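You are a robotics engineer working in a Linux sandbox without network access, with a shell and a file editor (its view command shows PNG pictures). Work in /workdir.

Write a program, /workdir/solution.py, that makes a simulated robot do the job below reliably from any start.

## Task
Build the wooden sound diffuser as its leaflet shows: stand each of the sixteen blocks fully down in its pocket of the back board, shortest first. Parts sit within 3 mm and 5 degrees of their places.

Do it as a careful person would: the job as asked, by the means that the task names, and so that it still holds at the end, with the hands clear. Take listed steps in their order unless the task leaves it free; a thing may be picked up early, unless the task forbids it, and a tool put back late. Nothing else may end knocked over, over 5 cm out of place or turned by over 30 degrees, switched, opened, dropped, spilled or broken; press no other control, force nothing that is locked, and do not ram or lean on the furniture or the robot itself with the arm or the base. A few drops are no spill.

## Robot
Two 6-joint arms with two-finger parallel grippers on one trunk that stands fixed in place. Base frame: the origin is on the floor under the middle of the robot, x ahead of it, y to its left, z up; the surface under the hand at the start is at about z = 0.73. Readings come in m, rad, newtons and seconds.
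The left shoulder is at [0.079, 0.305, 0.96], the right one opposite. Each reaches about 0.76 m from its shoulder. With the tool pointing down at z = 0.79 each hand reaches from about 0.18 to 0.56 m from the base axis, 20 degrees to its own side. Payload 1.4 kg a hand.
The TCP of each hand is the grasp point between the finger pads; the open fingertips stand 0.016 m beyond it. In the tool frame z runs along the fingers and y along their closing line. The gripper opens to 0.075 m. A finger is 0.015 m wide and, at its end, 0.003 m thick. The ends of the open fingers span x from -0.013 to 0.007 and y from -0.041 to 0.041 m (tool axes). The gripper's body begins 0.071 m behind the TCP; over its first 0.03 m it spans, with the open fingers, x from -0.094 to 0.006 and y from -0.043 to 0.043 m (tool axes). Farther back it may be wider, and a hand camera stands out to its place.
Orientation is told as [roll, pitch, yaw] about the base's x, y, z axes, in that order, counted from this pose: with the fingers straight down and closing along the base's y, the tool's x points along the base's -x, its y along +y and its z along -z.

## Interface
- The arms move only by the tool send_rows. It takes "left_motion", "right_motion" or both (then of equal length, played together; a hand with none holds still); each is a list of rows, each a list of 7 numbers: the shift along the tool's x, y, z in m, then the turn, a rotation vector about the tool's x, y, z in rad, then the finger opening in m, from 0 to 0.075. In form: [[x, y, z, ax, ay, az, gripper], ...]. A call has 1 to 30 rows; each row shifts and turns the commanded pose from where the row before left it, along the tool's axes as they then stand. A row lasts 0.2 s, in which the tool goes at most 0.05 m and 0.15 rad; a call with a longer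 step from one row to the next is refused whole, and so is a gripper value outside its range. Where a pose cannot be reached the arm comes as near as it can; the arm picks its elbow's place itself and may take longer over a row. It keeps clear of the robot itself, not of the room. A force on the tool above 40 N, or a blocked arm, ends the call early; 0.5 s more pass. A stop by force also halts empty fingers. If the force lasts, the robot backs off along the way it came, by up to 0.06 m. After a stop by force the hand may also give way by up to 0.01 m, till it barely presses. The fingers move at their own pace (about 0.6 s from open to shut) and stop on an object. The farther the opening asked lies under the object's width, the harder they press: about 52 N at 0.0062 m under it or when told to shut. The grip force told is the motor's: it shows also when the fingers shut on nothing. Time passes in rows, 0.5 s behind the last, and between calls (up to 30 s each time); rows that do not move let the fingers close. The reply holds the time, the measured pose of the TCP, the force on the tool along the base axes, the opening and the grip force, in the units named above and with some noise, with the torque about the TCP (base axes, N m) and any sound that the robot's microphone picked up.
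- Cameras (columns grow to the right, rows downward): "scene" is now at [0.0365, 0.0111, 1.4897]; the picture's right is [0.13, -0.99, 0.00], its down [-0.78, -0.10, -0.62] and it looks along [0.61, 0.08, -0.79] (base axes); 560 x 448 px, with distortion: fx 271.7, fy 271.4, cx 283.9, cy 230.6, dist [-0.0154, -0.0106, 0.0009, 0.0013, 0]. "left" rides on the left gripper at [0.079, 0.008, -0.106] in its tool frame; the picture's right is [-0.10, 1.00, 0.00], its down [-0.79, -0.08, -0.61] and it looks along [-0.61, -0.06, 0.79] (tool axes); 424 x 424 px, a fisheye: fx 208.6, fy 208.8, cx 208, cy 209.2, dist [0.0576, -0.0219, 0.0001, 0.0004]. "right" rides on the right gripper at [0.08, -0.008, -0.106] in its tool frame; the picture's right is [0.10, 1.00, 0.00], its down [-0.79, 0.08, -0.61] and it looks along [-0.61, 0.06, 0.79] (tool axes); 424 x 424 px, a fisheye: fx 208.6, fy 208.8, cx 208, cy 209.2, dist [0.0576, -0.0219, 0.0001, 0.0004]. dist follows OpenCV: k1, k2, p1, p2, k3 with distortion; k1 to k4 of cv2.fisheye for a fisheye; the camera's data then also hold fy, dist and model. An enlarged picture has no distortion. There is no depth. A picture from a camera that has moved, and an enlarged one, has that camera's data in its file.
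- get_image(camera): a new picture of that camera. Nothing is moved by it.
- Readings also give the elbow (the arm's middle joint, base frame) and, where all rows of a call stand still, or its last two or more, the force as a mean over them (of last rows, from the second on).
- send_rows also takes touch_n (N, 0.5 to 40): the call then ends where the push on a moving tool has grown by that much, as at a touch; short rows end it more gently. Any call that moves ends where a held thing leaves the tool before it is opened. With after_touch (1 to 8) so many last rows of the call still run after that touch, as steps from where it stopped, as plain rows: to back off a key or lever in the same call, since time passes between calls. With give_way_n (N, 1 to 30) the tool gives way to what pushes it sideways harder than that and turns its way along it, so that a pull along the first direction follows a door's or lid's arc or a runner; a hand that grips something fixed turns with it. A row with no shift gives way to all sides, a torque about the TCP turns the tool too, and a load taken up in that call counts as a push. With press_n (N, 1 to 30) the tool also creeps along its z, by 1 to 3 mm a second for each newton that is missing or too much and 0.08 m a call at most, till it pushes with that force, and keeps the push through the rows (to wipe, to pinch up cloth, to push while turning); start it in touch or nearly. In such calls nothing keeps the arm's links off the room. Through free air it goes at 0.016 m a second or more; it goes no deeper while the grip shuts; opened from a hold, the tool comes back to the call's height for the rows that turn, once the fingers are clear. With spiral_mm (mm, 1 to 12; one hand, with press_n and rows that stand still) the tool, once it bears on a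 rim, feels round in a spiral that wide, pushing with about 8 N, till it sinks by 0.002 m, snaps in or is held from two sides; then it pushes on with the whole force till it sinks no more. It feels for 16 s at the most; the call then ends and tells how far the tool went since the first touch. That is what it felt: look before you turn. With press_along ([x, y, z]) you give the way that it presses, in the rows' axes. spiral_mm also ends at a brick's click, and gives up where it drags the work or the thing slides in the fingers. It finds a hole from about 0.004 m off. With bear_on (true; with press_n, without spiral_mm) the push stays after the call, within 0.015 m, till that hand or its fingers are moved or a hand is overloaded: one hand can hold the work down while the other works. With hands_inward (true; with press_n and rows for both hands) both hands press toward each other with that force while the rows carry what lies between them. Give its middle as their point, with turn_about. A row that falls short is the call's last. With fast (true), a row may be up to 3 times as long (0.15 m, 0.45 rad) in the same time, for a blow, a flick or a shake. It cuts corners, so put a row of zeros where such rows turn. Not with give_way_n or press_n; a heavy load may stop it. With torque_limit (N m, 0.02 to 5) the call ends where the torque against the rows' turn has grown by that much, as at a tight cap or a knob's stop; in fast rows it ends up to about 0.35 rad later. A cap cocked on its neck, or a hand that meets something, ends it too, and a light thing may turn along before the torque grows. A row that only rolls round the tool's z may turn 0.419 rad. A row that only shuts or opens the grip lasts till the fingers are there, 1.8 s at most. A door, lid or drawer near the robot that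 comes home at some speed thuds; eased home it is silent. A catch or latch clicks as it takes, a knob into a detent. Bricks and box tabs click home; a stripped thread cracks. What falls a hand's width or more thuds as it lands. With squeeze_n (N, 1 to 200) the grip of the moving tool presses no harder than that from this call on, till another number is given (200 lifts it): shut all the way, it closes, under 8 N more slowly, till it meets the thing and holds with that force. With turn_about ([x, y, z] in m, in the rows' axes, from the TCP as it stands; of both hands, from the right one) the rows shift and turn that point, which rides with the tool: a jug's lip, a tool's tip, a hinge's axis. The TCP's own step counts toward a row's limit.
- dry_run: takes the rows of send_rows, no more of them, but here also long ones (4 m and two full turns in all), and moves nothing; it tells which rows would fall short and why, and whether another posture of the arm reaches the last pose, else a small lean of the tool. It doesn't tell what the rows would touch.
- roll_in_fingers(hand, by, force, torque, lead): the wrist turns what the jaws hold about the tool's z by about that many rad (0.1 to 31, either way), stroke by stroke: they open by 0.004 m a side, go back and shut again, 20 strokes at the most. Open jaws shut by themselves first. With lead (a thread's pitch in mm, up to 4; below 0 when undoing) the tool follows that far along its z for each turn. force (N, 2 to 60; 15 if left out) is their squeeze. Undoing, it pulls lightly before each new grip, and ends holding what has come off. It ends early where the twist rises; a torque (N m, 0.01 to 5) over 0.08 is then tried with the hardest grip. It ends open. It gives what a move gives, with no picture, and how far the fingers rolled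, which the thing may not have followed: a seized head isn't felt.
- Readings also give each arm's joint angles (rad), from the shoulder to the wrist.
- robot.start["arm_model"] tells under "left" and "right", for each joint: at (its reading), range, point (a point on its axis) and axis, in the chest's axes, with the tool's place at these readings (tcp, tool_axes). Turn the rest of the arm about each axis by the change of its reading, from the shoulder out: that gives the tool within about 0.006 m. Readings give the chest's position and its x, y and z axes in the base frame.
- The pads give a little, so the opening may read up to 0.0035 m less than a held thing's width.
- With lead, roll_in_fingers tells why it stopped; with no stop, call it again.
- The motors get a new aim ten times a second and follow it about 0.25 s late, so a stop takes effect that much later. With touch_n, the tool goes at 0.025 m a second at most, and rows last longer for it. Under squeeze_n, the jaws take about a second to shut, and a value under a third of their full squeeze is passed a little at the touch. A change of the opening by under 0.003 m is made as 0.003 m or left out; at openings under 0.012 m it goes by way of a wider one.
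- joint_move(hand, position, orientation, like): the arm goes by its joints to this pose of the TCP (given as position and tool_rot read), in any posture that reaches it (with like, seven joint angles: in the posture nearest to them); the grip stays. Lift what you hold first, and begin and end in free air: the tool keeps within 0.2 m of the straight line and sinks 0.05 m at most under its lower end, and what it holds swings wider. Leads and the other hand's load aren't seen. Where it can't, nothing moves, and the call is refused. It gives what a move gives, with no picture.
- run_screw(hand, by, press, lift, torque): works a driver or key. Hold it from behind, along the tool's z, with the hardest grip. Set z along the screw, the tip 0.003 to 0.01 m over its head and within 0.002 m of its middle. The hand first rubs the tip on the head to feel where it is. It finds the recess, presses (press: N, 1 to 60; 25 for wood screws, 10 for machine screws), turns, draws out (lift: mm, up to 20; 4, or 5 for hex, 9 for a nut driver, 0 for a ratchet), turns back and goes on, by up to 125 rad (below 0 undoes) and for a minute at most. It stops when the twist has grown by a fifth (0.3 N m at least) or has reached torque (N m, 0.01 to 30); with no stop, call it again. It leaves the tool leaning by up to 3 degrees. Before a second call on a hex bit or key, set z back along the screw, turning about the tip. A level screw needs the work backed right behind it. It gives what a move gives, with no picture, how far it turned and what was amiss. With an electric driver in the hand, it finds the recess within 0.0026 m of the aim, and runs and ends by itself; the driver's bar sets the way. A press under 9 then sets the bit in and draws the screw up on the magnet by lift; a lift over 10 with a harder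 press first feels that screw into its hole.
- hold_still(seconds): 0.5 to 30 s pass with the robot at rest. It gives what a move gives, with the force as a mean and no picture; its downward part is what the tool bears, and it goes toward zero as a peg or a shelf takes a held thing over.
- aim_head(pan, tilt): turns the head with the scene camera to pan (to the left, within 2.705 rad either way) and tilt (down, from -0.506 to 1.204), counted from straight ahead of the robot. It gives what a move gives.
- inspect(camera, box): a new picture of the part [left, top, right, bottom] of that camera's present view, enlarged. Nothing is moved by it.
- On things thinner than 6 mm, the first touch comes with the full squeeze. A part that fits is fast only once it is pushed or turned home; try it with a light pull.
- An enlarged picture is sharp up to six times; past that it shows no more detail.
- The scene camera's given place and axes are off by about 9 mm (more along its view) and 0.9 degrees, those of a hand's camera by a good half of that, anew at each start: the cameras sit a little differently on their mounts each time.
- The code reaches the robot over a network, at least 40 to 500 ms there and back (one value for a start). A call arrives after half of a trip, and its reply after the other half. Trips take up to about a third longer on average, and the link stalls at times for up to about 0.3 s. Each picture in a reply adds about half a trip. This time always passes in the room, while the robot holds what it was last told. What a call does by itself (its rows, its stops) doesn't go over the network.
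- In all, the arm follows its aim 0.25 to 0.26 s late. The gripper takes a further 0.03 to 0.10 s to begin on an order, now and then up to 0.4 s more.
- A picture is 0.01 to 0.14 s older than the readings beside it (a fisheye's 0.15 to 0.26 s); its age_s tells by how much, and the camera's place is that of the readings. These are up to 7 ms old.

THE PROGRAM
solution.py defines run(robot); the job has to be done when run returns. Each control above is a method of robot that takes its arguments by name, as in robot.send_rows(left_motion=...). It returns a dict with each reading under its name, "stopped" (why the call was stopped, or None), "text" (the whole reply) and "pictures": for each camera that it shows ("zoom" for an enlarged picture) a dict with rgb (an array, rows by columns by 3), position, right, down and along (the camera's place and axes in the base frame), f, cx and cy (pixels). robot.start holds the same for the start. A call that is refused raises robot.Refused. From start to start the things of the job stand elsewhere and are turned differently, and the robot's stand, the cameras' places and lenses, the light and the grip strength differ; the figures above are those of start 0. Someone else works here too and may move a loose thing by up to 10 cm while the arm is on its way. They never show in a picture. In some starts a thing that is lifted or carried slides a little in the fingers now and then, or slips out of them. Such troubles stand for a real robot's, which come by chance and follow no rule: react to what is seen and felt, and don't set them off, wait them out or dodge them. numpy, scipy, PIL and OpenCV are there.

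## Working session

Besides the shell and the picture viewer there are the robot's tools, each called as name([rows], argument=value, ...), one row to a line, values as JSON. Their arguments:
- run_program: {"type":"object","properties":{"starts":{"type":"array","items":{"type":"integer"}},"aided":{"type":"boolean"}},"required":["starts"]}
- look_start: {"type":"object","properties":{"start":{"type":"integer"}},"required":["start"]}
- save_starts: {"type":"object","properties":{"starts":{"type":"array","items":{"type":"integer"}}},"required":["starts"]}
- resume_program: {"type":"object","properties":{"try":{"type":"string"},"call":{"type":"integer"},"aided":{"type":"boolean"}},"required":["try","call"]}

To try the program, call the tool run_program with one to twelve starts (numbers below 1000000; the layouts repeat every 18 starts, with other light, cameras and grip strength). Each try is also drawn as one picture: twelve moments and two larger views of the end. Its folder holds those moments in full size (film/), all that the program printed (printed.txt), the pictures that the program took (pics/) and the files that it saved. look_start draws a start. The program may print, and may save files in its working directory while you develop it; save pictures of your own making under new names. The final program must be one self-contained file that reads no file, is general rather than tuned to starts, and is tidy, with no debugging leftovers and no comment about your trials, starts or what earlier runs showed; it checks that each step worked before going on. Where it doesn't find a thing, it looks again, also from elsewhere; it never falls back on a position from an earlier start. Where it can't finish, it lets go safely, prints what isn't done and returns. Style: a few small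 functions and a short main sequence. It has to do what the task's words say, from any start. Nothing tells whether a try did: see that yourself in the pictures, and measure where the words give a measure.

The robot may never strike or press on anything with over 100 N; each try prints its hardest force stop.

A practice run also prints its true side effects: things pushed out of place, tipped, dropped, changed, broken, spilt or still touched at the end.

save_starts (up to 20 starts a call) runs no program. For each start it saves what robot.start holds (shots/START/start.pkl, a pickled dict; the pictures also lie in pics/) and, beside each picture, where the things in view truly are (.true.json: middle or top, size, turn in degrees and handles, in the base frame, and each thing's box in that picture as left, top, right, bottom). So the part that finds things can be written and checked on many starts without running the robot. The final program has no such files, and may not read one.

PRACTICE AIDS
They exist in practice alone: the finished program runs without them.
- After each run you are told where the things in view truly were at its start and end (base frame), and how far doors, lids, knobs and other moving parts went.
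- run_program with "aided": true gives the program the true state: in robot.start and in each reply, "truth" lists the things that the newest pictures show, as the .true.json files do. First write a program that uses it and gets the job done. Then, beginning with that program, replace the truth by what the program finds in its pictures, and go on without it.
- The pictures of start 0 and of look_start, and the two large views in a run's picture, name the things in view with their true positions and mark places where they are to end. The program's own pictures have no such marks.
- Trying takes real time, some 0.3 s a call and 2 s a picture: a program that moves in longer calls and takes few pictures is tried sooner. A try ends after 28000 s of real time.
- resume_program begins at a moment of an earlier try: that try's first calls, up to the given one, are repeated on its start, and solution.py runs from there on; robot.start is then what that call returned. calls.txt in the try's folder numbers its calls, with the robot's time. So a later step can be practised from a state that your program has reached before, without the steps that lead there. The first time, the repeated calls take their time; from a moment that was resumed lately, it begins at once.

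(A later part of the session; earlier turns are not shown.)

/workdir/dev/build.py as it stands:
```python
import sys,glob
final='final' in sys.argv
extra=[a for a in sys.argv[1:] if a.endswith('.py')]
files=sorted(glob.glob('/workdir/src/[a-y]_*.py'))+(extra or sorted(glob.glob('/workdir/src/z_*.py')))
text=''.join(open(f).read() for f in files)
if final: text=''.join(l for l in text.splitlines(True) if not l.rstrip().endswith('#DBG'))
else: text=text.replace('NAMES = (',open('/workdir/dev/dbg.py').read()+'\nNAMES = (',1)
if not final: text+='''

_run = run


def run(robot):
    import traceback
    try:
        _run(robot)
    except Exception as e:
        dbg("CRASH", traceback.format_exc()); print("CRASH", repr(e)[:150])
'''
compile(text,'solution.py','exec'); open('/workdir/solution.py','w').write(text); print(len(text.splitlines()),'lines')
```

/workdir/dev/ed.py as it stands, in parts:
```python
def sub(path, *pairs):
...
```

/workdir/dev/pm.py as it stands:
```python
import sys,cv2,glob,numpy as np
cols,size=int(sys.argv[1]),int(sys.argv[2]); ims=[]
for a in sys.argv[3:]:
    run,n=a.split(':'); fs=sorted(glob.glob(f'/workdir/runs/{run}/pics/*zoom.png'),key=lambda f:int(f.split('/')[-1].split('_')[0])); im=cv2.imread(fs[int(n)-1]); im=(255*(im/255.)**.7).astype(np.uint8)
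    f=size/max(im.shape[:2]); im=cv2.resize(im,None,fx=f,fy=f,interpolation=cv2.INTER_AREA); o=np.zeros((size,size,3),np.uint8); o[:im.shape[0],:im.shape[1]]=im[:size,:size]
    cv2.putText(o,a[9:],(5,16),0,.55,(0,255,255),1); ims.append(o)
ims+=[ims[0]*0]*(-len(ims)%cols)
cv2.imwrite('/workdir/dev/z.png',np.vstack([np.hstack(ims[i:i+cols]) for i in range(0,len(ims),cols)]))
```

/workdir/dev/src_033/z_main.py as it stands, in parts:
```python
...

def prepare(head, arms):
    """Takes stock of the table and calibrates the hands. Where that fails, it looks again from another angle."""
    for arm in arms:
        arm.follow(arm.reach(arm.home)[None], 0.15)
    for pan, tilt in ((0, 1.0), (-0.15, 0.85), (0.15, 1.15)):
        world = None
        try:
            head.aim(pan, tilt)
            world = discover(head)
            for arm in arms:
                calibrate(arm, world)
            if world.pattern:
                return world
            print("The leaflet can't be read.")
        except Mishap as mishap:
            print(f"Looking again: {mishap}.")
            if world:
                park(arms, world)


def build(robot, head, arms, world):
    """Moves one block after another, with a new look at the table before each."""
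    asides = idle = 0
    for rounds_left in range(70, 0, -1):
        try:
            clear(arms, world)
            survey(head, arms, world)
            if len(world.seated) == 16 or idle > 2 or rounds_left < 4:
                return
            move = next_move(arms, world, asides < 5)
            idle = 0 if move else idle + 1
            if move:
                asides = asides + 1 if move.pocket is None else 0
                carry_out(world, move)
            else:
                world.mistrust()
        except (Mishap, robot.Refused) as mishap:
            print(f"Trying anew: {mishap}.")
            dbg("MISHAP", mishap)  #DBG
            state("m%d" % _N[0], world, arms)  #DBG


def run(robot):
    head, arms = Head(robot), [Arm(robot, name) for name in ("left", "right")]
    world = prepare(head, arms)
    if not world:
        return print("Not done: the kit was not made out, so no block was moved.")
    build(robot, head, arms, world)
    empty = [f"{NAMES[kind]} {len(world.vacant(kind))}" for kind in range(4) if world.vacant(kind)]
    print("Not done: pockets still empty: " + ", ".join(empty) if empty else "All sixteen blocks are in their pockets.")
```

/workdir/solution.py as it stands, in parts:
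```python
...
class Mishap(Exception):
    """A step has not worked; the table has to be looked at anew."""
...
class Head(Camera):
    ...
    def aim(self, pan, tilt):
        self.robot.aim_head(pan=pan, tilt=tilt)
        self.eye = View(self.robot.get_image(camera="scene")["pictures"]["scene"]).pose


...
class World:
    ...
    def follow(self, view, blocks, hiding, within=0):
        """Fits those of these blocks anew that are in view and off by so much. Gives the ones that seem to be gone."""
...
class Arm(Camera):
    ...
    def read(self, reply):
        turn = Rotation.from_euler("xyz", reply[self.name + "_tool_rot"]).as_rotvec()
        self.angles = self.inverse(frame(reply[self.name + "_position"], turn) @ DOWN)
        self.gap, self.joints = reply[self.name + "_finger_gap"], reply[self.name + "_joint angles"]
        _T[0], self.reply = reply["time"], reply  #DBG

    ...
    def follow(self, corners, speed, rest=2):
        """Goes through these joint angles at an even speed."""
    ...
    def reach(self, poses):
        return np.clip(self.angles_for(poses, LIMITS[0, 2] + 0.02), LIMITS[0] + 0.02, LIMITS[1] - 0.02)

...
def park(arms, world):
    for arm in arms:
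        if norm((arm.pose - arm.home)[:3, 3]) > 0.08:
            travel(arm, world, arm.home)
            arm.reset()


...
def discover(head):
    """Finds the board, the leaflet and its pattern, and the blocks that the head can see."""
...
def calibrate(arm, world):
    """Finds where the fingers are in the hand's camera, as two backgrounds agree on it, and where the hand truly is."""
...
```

run_program(starts=[414,402,405,400,411,415], aided=true)

```text
start 414: the program ran to its end; ended at 74 s after 49 calls; force stops 0; side effects: none; picture: runs/036_start414/film.png
truly, at the start (base frame, m): pale diffuser block middle [0.551, -0.213, 0.745], turned 97.0 degrees; pale diffuser block middle [0.586, -0.146, 0.745], turned -133.0 degrees; pale diffuser block middle [0.306, 0.13, 0.745], turned -100.0 degrees; pale diffuser block middle [0.592, -0.324, 0.745], turned 144.0 degrees; orange diffuser block middle [0.592, 0.196, 0.755], turned 45.0 degrees; orange diffuser block middle [0.454, -0.336, 0.755], turned 69.0 degrees; orange diffuser block middle [0.293, -0.2, 0.755], turned 63.0 degrees; orange diffuser block middle [0.327, 0.224, 0.755], turned -82.0 degrees; teal diffuser block middle [0.488, 0.133, 0.765], turned -56.0 degrees; teal diffuser block middle [0.46, -0.266, 0.765], turned -25.0 degrees; teal diffuser block middle [0.319, -0.296, 0.765], turned 146.0 degrees; teal diffuser block middle [0.494, 0.214, 0.765], turned 100.0 degrees; dark diffuser block middle [0.376, -0.213, 0.775], turned -95.0 degrees; dark diffuser block middle [0.562, 0.122, 0.775], turned -144.0 degrees; dark diffuser block middle [0.378, 0.118, 0.775], turned 22.0 degrees; dark diffuser block middle [0.574, 0.005, 0.775], turned -111.0 degrees
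truly, at the end (base frame, m): pale diffuser block middle [0.551, -0.213, 0.745], turned 97.0 degrees; pale diffuser block middle [0.586, -0.146, 0.745], turned -133.0 degrees; pale diffuser block middle [0.306, 0.13, 0.745], turned -100.0 degrees; pale diffuser block middle [0.592, -0.324, 0.745], turned 144.0 degrees; orange diffuser block middle [0.592, 0.196, 0.755], turned 45.0 degrees; orange diffuser block middle [0.454, -0.336, 0.755], turned 69.0 degrees; orange diffuser block middle [0.293, -0.2, 0.755], turned 63.0 degrees; orange diffuser block middle [0.327, 0.224, 0.755], turned -82.0 degrees; teal diffuser block middle [0.488, 0.133, 0.765], turned -56.0 degrees; teal diffuser block middle [0.46, -0.266, 0.765], turned -25.0 degrees; teal diffuser block middle [0.319, -0.296, 0.765], turned 146.0 degrees; teal diffuser block middle [0.494, 0.214, 0.765], turned 100.0 degrees; dark diffuser block middle [0.376, -0.213, 0.775], turned -95.0 degrees; dark diffuser block middle [0.562, 0.122, 0.775], turned -144.0 degrees; dark diffuser block middle [0.378, 0.118, 0.775], turned 22.0 degrees; dark diffuser block middle [0.574, 0.005, 0.775], turned -111.0 degrees

start 402: the program ran to its end; ended at 78 s after 49 calls; force stops 0; side effects: none; picture: runs/036_start402/film.png
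truly, at the start (base frame, m): pale diffuser block middle [0.45, -0.273, 0.745], turned -147.0 degrees; pale diffuser block middle [0.469, 0.2, 0.745], turned -80.0 degrees; pale diffuser block middle [0.283, 0.119, 0.745], turned 66.0 degrees; pale diffuser block middle [0.372, -0.305, 0.745], turned -65.0 degrees; orange diffuser block middle [0.307, 0.186, 0.755], turned 5.0 degrees; orange diffuser block middle [0.358, -0.208, 0.755], turned -90.0 degrees; orange diffuser block middle [0.241, -0.206, 0.755], turned 5.0 degrees; orange diffuser block middle [0.5, 0.12, 0.755], turned -126.0 degrees; teal diffuser block middle [0.537, 0.203, 0.765], turned 98.0 degrees; teal diffuser block middle [0.226, -0.295, 0.765], turned -60.0 degrees; teal diffuser block middle [0.297, -0.276, 0.765], turned 112.0 degrees; teal diffuser block middle [0.52, 0.002, 0.765], turned 22.0 degrees; dark diffuser block middle [0.465, -0.193, 0.775], turned 111.0 degrees; dark diffuser block middle [0.378, 0.193, 0.775], turned 26.0 degrees; dark diffuser block middle [0.428, 0.129, 0.775], turned 171.0 degrees; dark diffuser block middle [0.529, -0.274, 0.775], turned 56.0 degrees
truly, at the end (base frame, m): pale diffuser block middle [0.45, -0.273, 0.745], turned -147.0 degrees; pale diffuser block middle [0.469, 0.2, 0.745], turned -80.0 degrees; pale diffuser block middle [0.283, 0.119, 0.745], turned 66.0 degrees; pale diffuser block middle [0.372, -0.305, 0.745], turned -65.0 degrees; orange diffuser block middle [0.307, 0.186, 0.755], turned 5.0 degrees; orange diffuser block middle [0.358, -0.208, 0.755], turned -90.0 degrees; orange diffuser block middle [0.241, -0.206, 0.755], turned 5.0 degrees; orange diffuser block middle [0.5, 0.12, 0.755], turned -126.0 degrees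; teal diffuser block middle [0.537, 0.203, 0.765], turned 98.0 degrees; teal diffuser block middle [0.226, -0.295, 0.765], turned -60.0 degrees; teal diffuser block middle [0.297, -0.276, 0.765], turned 112.0 degrees; teal diffuser block middle [0.52, 0.002, 0.765], turned 22.0 degrees; dark diffuser block middle [0.465, -0.193, 0.775], turned 111.0 degrees; dark diffuser block middle [0.378, 0.193, 0.775], turned 26.0 degrees; dark diffuser block middle [0.428, 0.129, 0.775], turned 171.0 degrees; dark diffuser block middle [0.529, -0.274, 0.775], turned 56.0 degrees

start 405: the program ran to its end; ended at 79 s after 49 calls; force stops 0; side effects: none; picture: runs/036_start405/film.png
truly, at the start (base frame, m): pale diffuser block middle [0.629, -0.182, 0.745], turned 57.0 degrees; pale diffuser block middle [0.425, 0.113, 0.745], turned -79.0 degrees; pale diffuser block middle [0.336, 0.185, 0.745], turned 86.0 degrees; pale diffuser block middle [0.638, -0.107, 0.745], turned 40.0 degrees; orange diffuser block middle [0.318, 0.121, 0.755], turned 52.0 degrees; orange diffuser block middle [0.481, -0.291, 0.755], turned 84.0 degrees; orange diffuser block middle [0.542, -0.217, 0.755], turned -128.0 degrees; orange diffuser block middle [0.614, -0.021, 0.755], turned 3.0 degrees; teal diffuser block middle [0.487, 0.112, 0.765], turned -99.0 degrees; teal diffuser block middle [0.399, -0.216, 0.765], turned -173.0 degrees; teal diffuser block middle [0.4, -0.287, 0.765], turned -49.0 degrees; teal diffuser block middle [0.618, 0.071, 0.765], turned -172.0 degrees; dark diffuser block middle [0.466, -0.204, 0.775], turned -102.0 degrees; dark diffuser block middle [0.535, 0.202, 0.775], turned 13.0 degrees; dark diffuser block middle [0.405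, 0.193, 0.775], turned 100.0 degrees; dark diffuser block middle [0.612, -0.305, 0.775], turned 87.0 degrees
truly, at the end (base frame, m): pale diffuser block middle [0.629, -0.182, 0.745], turned 57.0 degrees; pale diffuser block middle [0.425, 0.113, 0.745], turned -79.0 degrees; pale diffuser block middle [0.336, 0.185, 0.745], turned 86.0 degrees; pale diffuser block middle [0.638, -0.107, 0.745], turned 40.0 degrees; orange diffuser block middle [0.318, 0.121, 0.755], turned 52.0 degrees; orange diffuser block middle [0.481, -0.291, 0.755], turned 84.0 degrees; orange diffuser block middle [0.542, -0.217, 0.755], turned -128.0 degrees; orange diffuser block middle [0.614, -0.021, 0.755], turned 3.0 degrees; teal diffuser block middle [0.487, 0.112, 0.765], turned -99.0 degrees; teal diffuser block middle [0.399, -0.216, 0.765], turned -173.0 degrees; teal diffuser block middle [0.4, -0.287, 0.765], turned -49.0 degrees; teal diffuser block middle [0.618, 0.071, 0.765], turned -172.0 degrees; dark diffuser block middle [0.466, -0.204, 0.775], turned -102.0 degrees; dark diffuser block middle [0.535, 0.202, 0.775], turned 13.0 degrees; dark diffuser block middle [0.405, 0.193, 0.775], turned 100.0 degrees; dark diffuser block middle [0.612, -0.305, 0.775], turned 87.0 degrees

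start 400: the program ran to its end; ended at 96 s after 49 calls; force stops 0; side effects: none; picture: runs/036_start400/film.png
truly, at the start (base frame, m): pale diffuser block middle [0.344, -0.193, 0.745], turned -12.0 degrees; pale diffuser block middle [0.474, 0.177, 0.745], turned 137.0 degrees; pale diffuser block middle [0.315, 0.114, 0.745], turned -38.0 degrees; pale diffuser block middle [0.476, -0.212, 0.745], turned -31.0 degrees; orange diffuser block middle [0.383, 0.12, 0.755], turned -91.0 degrees; orange diffuser block middle [0.182, -0.228, 0.755], turned -156.0 degrees; orange diffuser block middle [0.184, -0.373, 0.755], turned 0.0 degrees; orange diffuser block middle [0.488, 0.01, 0.755], turned -90.0 degrees; teal diffuser block middle [0.477, -0.085, 0.765], turned 156.0 degrees; teal diffuser block middle [0.504, -0.301, 0.765], turned 82.0 degrees; teal diffuser block middle [0.253, -0.207, 0.765], turned -138.0 degrees; teal diffuser block middle [0.477, 0.094, 0.765], turned 132.0 degrees; dark diffuser block middle [0.248, -0.331, 0.775], turned 111.0 degrees; dark diffuser block middle [0.387, 0.185, 0.775], turned -88.0 degrees; dark diffuser block middle [0.234, 0.143, 0.775], turned -19.0 degrees; dark diffuser block middle [0.411, -0.265, 0.775], turned -179.0 degrees
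truly, at the end (base frame, m): pale diffuser block middle [0.344, -0.193, 0.745], turned -12.0 degrees; pale diffuser block middle [0.474, 0.177, 0.745], turned 137.0 degrees; pale diffuser block middle [0.315, 0.114, 0.745], turned -38.0 degrees; pale diffuser block middle [0.476, -0.212, 0.745], turned -31.0 degrees; orange diffuser block middle [0.383, 0.12, 0.755], turned -91.0 degrees; orange diffuser block middle [0.182, -0.228, 0.755], turned -156.0 degrees; orange diffuser block middle [0.184, -0.373, 0.755], turned 0.0 degrees; orange diffuser block middle [0.488, 0.01, 0.755], turned -90.0 degrees; teal diffuser block middle [0.477, -0.085, 0.765], turned 156.0 degrees; teal diffuser block middle [0.504, -0.301, 0.765], turned 82.0 degrees; teal diffuser block middle [0.253, -0.207, 0.765], turned -138.0 degrees; teal diffuser block middle [0.477, 0.094, 0.765], turned 132.0 degrees; dark diffuser block middle [0.248, -0.331, 0.775], turned 111.0 degrees; dark diffuser block middle [0.387, 0.185, 0.775], turned -88.0 degrees; dark diffuser block middle [0.234, 0.143, 0.775], turned -19.0 degrees; dark diffuser block middle [0.411, -0.265, 0.775], turned -179.0 degrees

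start 411: the program ran to its end; ended at 88 s after 49 calls; force stops 0; side effects: none; picture: runs/036_start411/film.png
truly, at the start (base frame, m): pale diffuser block middle [0.352, -0.144, 0.745], turned -82.0 degrees; pale diffuser block middle [0.359, 0.25, 0.745], turned -34.0 degrees; pale diffuser block middle [0.284, 0.226, 0.745], turned 117.0 degrees; pale diffuser block middle [0.233, -0.171, 0.745], turned 3.0 degrees; orange diffuser block middle [0.49, 0.244, 0.755], turned 33.0 degrees; orange diffuser block middle [0.386, -0.233, 0.755], turned 136.0 degrees; orange diffuser block middle [0.189, -0.258, 0.755], turned -10.0 degrees; orange diffuser block middle [0.473, 0.004, 0.755], turned 140.0 degrees; teal diffuser block middle [0.412, 0.169, 0.765], turned -30.0 degrees; teal diffuser block middle [0.491, -0.108, 0.765], turned 155.0 degrees; teal diffuser block middle [0.29, -0.227, 0.765], turned 87.0 degrees; teal diffuser block middle [0.491, 0.125, 0.765], turned 155.0 degrees; dark diffuser block middle [0.479, -0.189, 0.775], turned 49.0 degrees; dark diffuser block middle [0.333, 0.156, 0.775], turned 133.0 degrees; dark diffuser block middle [0.197, 0.182, 0.775], turned -25.0 degrees; dark diffuser block middle [0.482, -0.277, 0.775], turned 142.0 degrees
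truly, at the end (base frame, m): pale diffuser block middle [0.352, -0.144, 0.745], turned -82.0 degrees; pale diffuser block middle [0.359, 0.25, 0.745], turned -34.0 degrees; pale diffuser block middle [0.284, 0.226, 0.745], turned 117.0 degrees; pale diffuser block middle [0.233, -0.171, 0.745], turned 3.0 degrees; orange diffuser block middle [0.49, 0.244, 0.755], turned 33.0 degrees; orange diffuser block middle [0.386, -0.233, 0.755], turned 136.0 degrees; orange diffuser block middle [0.189, -0.258, 0.755], turned -10.0 degrees; orange diffuser block middle [0.473, 0.004, 0.755], turned 140.0 degrees; teal diffuser block middle [0.412, 0.169, 0.765], turned -30.0 degrees; teal diffuser block middle [0.491, -0.108, 0.765], turned 155.0 degrees; teal diffuser block middle [0.29, -0.227, 0.765], turned 87.0 degrees; teal diffuser block middle [0.491, 0.125, 0.765], turned 155.0 degrees; dark diffuser block middle [0.479, -0.189, 0.775], turned 49.0 degrees; dark diffuser block middle [0.333, 0.156, 0.775], turned 133.0 degrees; dark diffuser block middle [0.197, 0.182, 0.775], turned -25.0 degrees; dark diffuser block middle [0.482, -0.277, 0.775], turned 142.0 degrees

start 415: the program ran to its end; ended at 75 s after 49 calls; force stops 0; side effects: none; picture: runs/036_start415/film.png
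truly, at the start (base frame, m): pale diffuser block middle [0.568, -0.334, 0.745], turned 166.0 degrees; pale diffuser block middle [0.431, 0.109, 0.745], turned -92.0 degrees; pale diffuser block middle [0.412, 0.19, 0.745], turned 89.0 degrees; pale diffuser block middle [0.594, -0.21, 0.745], turned -98.0 degrees; orange diffuser block middle [0.592, 0.147, 0.755], turned -146.0 degrees; orange diffuser block middle [0.304, -0.29, 0.755], turned -137.0 degrees; orange diffuser block middle [0.519, -0.205, 0.755], turned 3.0 degrees; orange diffuser block middle [0.588, 0.033, 0.755], turned -59.0 degrees; teal diffuser block middle [0.456, -0.235, 0.765], turned -161.0 degrees; teal diffuser block middle [0.379, -0.21, 0.765], turned 20.0 degrees; teal diffuser block middle [0.293, -0.212, 0.765], turned -73.0 degrees; teal diffuser block middle [0.302, 0.122, 0.765], turned 1.0 degrees; dark diffuser block middle [0.422, -0.32, 0.775], turned 14.0 degrees; dark diffuser block middle [0.362, 0.126, 0.775], turned 78.0 degrees; dark diffuser block middle [0.493, 0.133, 0.775], turned 8.0 degrees; dark diffuser block middle [0.567, -0.086, 0.775], turned -100.0 degrees
truly, at the end (base frame, m): pale diffuser block middle [0.568, -0.334, 0.745], turned 166.0 degrees; pale diffuser block middle [0.431, 0.109, 0.745], turned -92.0 degrees; pale diffuser block middle [0.412, 0.19, 0.745], turned 89.0 degrees; pale diffuser block middle [0.594, -0.21, 0.745], turned -98.0 degrees; orange diffuser block middle [0.592, 0.147, 0.755], turned -146.0 degrees; orange diffuser block middle [0.304, -0.29, 0.755], turned -137.0 degrees; orange diffuser block middle [0.519, -0.205, 0.755], turned 3.0 degrees; orange diffuser block middle [0.588, 0.033, 0.755], turned -59.0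 degrees; teal diffuser block middle [0.456, -0.235, 0.765], turned -161.0 degrees; teal diffuser block middle [0.379, -0.21, 0.765], turned 20.0 degrees; teal diffuser block middle [0.293, -0.212, 0.765], turned -73.0 degrees; teal diffuser block middle [0.302, 0.122, 0.765], turned 1.0 degrees; dark diffuser block middle [0.422, -0.32, 0.775], turned 14.0 degrees; dark diffuser block middle [0.362, 0.126, 0.775], turned 78.0 degrees; dark diffuser block middle [0.493, 0.133, 0.775], turned 8.0 degrees; dark diffuser block middle [0.567, -0.086, 0.775], turned -100.0 degrees
```

```bash
cd /workdir; for d in runs/036*; do echo $d; grep EXP $d/dbg.txt | cut -d' ' -f4- | tr '\n' ' '; echo; done; cd dev; python pm.py 4 300 036_start414:8 036_start414:16 036_start400:8 036_start405:16
```

```text
runs/036_start400
left 0.4/0.95 0.1/1.00 0.2/0.95 0.1/1.00 0.0/1.00  chosen 0.1 right 0.1/0.97 0.2/0.97 0.2/0.90 0.1/1.00 0.1/0.95  chosen 0.2 
runs/036_start402
left 0.2/0.97 0.0/0.97 0.6/0.97 0.7/0.97 0.1/1.00  chosen 0.5 right 0.0/1.00 0.9/0.93 0.2/0.97 0.3/0.90 0.1/0.97  chosen 0.2 
runs/036_start405
left 0.1/0.97 0.2/0.97 0.3/1.00 0.1/1.00 0.4/1.00  chosen 0.1 right 0.1/1.00 0.2/0.97 0.3/0.93 0.1/0.95 0.1/1.00  chosen 0.2 
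runs/036_start411
left 0.2/0.97 0.2/1.00 0.6/0.97 0.0/1.00 0.0/0.97  chosen 0.1 right 0.2/0.95 0.1/0.95 0.1/0.85 0.2/1.00 0.0/0.95  chosen 0.2 
runs/036_start414
left 0.3/1.00 0.5/1.00 0.1/0.88 0.5/1.00 0.6/0.97  chosen 0.3 right 0.4/0.88 0.0/0.97 0.6/0.95 0.4/0.93 0.2/0.95  chosen 0.2 
runs/036_start415
left 0.0/1.00 0.1/0.97 0.2/1.00 0.1/1.00 0.3/1.00  chosen 0.1 right 0.0/0.93 0.7/0.93 0.3/0.93 0.3/0.90 0.3/1.00  chosen 0.0 
```

View /workdir/dev/z.png

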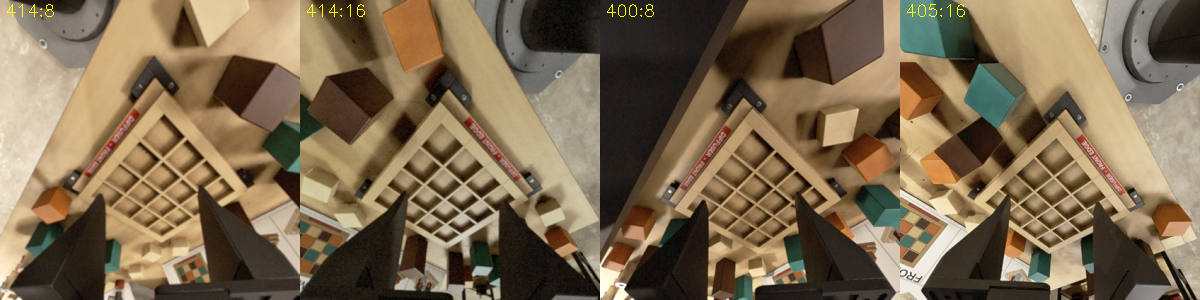

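```bash
cd /workdir/dev; python - <<'EOF'
from ed import sub
sub('z_main.py', (('def prepare(', 'def build('), '''def prepare(robot, head, arms):
    """Takes stock of the table and calibrates the hands. Where that fails, it looks again from another angle."""
    world = None
    for pan, tilt in ((0, 1.0), (-0.15, 0.85), (0.15, 1.15)):
        try:
            if world:
                park(arms, world)
            for arm in arms:
                arm.follow(arm.reach(arm.home)[None], 0.15)
            head.aim(pan, tilt)
            world = discover(head)
            for arm in arms:
                calibrate(arm, world)
            if world.pattern:
                return world
            raise Mishap("the leaflet can't be read")
        except (Mishap, robot.Refused) as mishap:
            print(f"Looking again: {mishap}.")


'''), ('world = prepare(head, arms)','world = prepare(robot, head, arms)'))
EOF
cd ..; python dev/build.py; cp solution.py dev/sol_037dev.py; python dev/build.py final; python dev/lint.py; grep -n -i "dbg\|_N\[\|_LAST\|VERBOSE\|imwrite\|open(\|pickle\|truth\|start [0-9]\|trial" solution.py; grep -n "#" solution.py | cut -c1-150; python -c "import ast;ast.parse(open('solution.py').read())"; cp solution.py dev/final_037.py; cp -r src dev/src_037
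```

```text
1715 lines
1600 lines
undefined set()
unused {None, 'run', '_'}
attrs stored only set()
long []
24:# ---------------------------------------------------------------- geometry
119:# ---------------------------------------------------------------- pictures
288:# ---------------------------------------------------------------- board and leaflet in pictures
351:# ---------------------------------------------------------------- blocks in pictures
355:DOUBTFUL, LIKELY, SURE = 0.42, 0.67, 0.8  # scores of a sighting
420:    score = edges * np.clip(colour / 0.75, 0.65, 1)  # glare can wash the colour out
510:# ---------------------------------------------------------------- what is known of the table
538:    np.maximum.at(heights, cell_of(points), points[:, 2] + 0.005)  # glass reaches higher than it shows
549:        self.area = board[:2, 3, None] + (-0.4, 0.4)  # where blocks are sought
550:        self.field, self.sought = None, None  # where blocks may be set down; what was last sought in vain
551:        self.before, self.earlier = None, []  # the head's last picture with all blocks accounted for, and these
552:        self.wide, self.change = None, None  # the head's newest picture, and where it differs from that one
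553:        self.counted, self.upset = False, False  # whether all blocks were accounted for once; whether a move failed
558:        self.ground, self.mapped = self.bare, False  # the same with other people's things; whether that is up to date
681:# ---------------------------------------------------------------- the arms
691:                   (-0.030, -0.053, 0.018), (-0.045, -0.080, 0.032), (-0.070, -0.097, 0.036)])  # z, back, thickness
737:        self.source, self.failures = None, []  # where the held block was; tool poses at which something went wrong
829:        except self.robot.Refused:  # the hand is too near the robot's body
893:# ---------------------------------------------------------------- planning
1113:# ---------------------------------------------------------------- getting about
1155:# ---------------------------------------------------------------- looking
1341:# ---------------------------------------------------------------- taking and placing
1344:CAUGHT = 0.0065  # a foot that has sunk so far is past the chamfers
1551:# ---------------------------------------------------------------- the job
```

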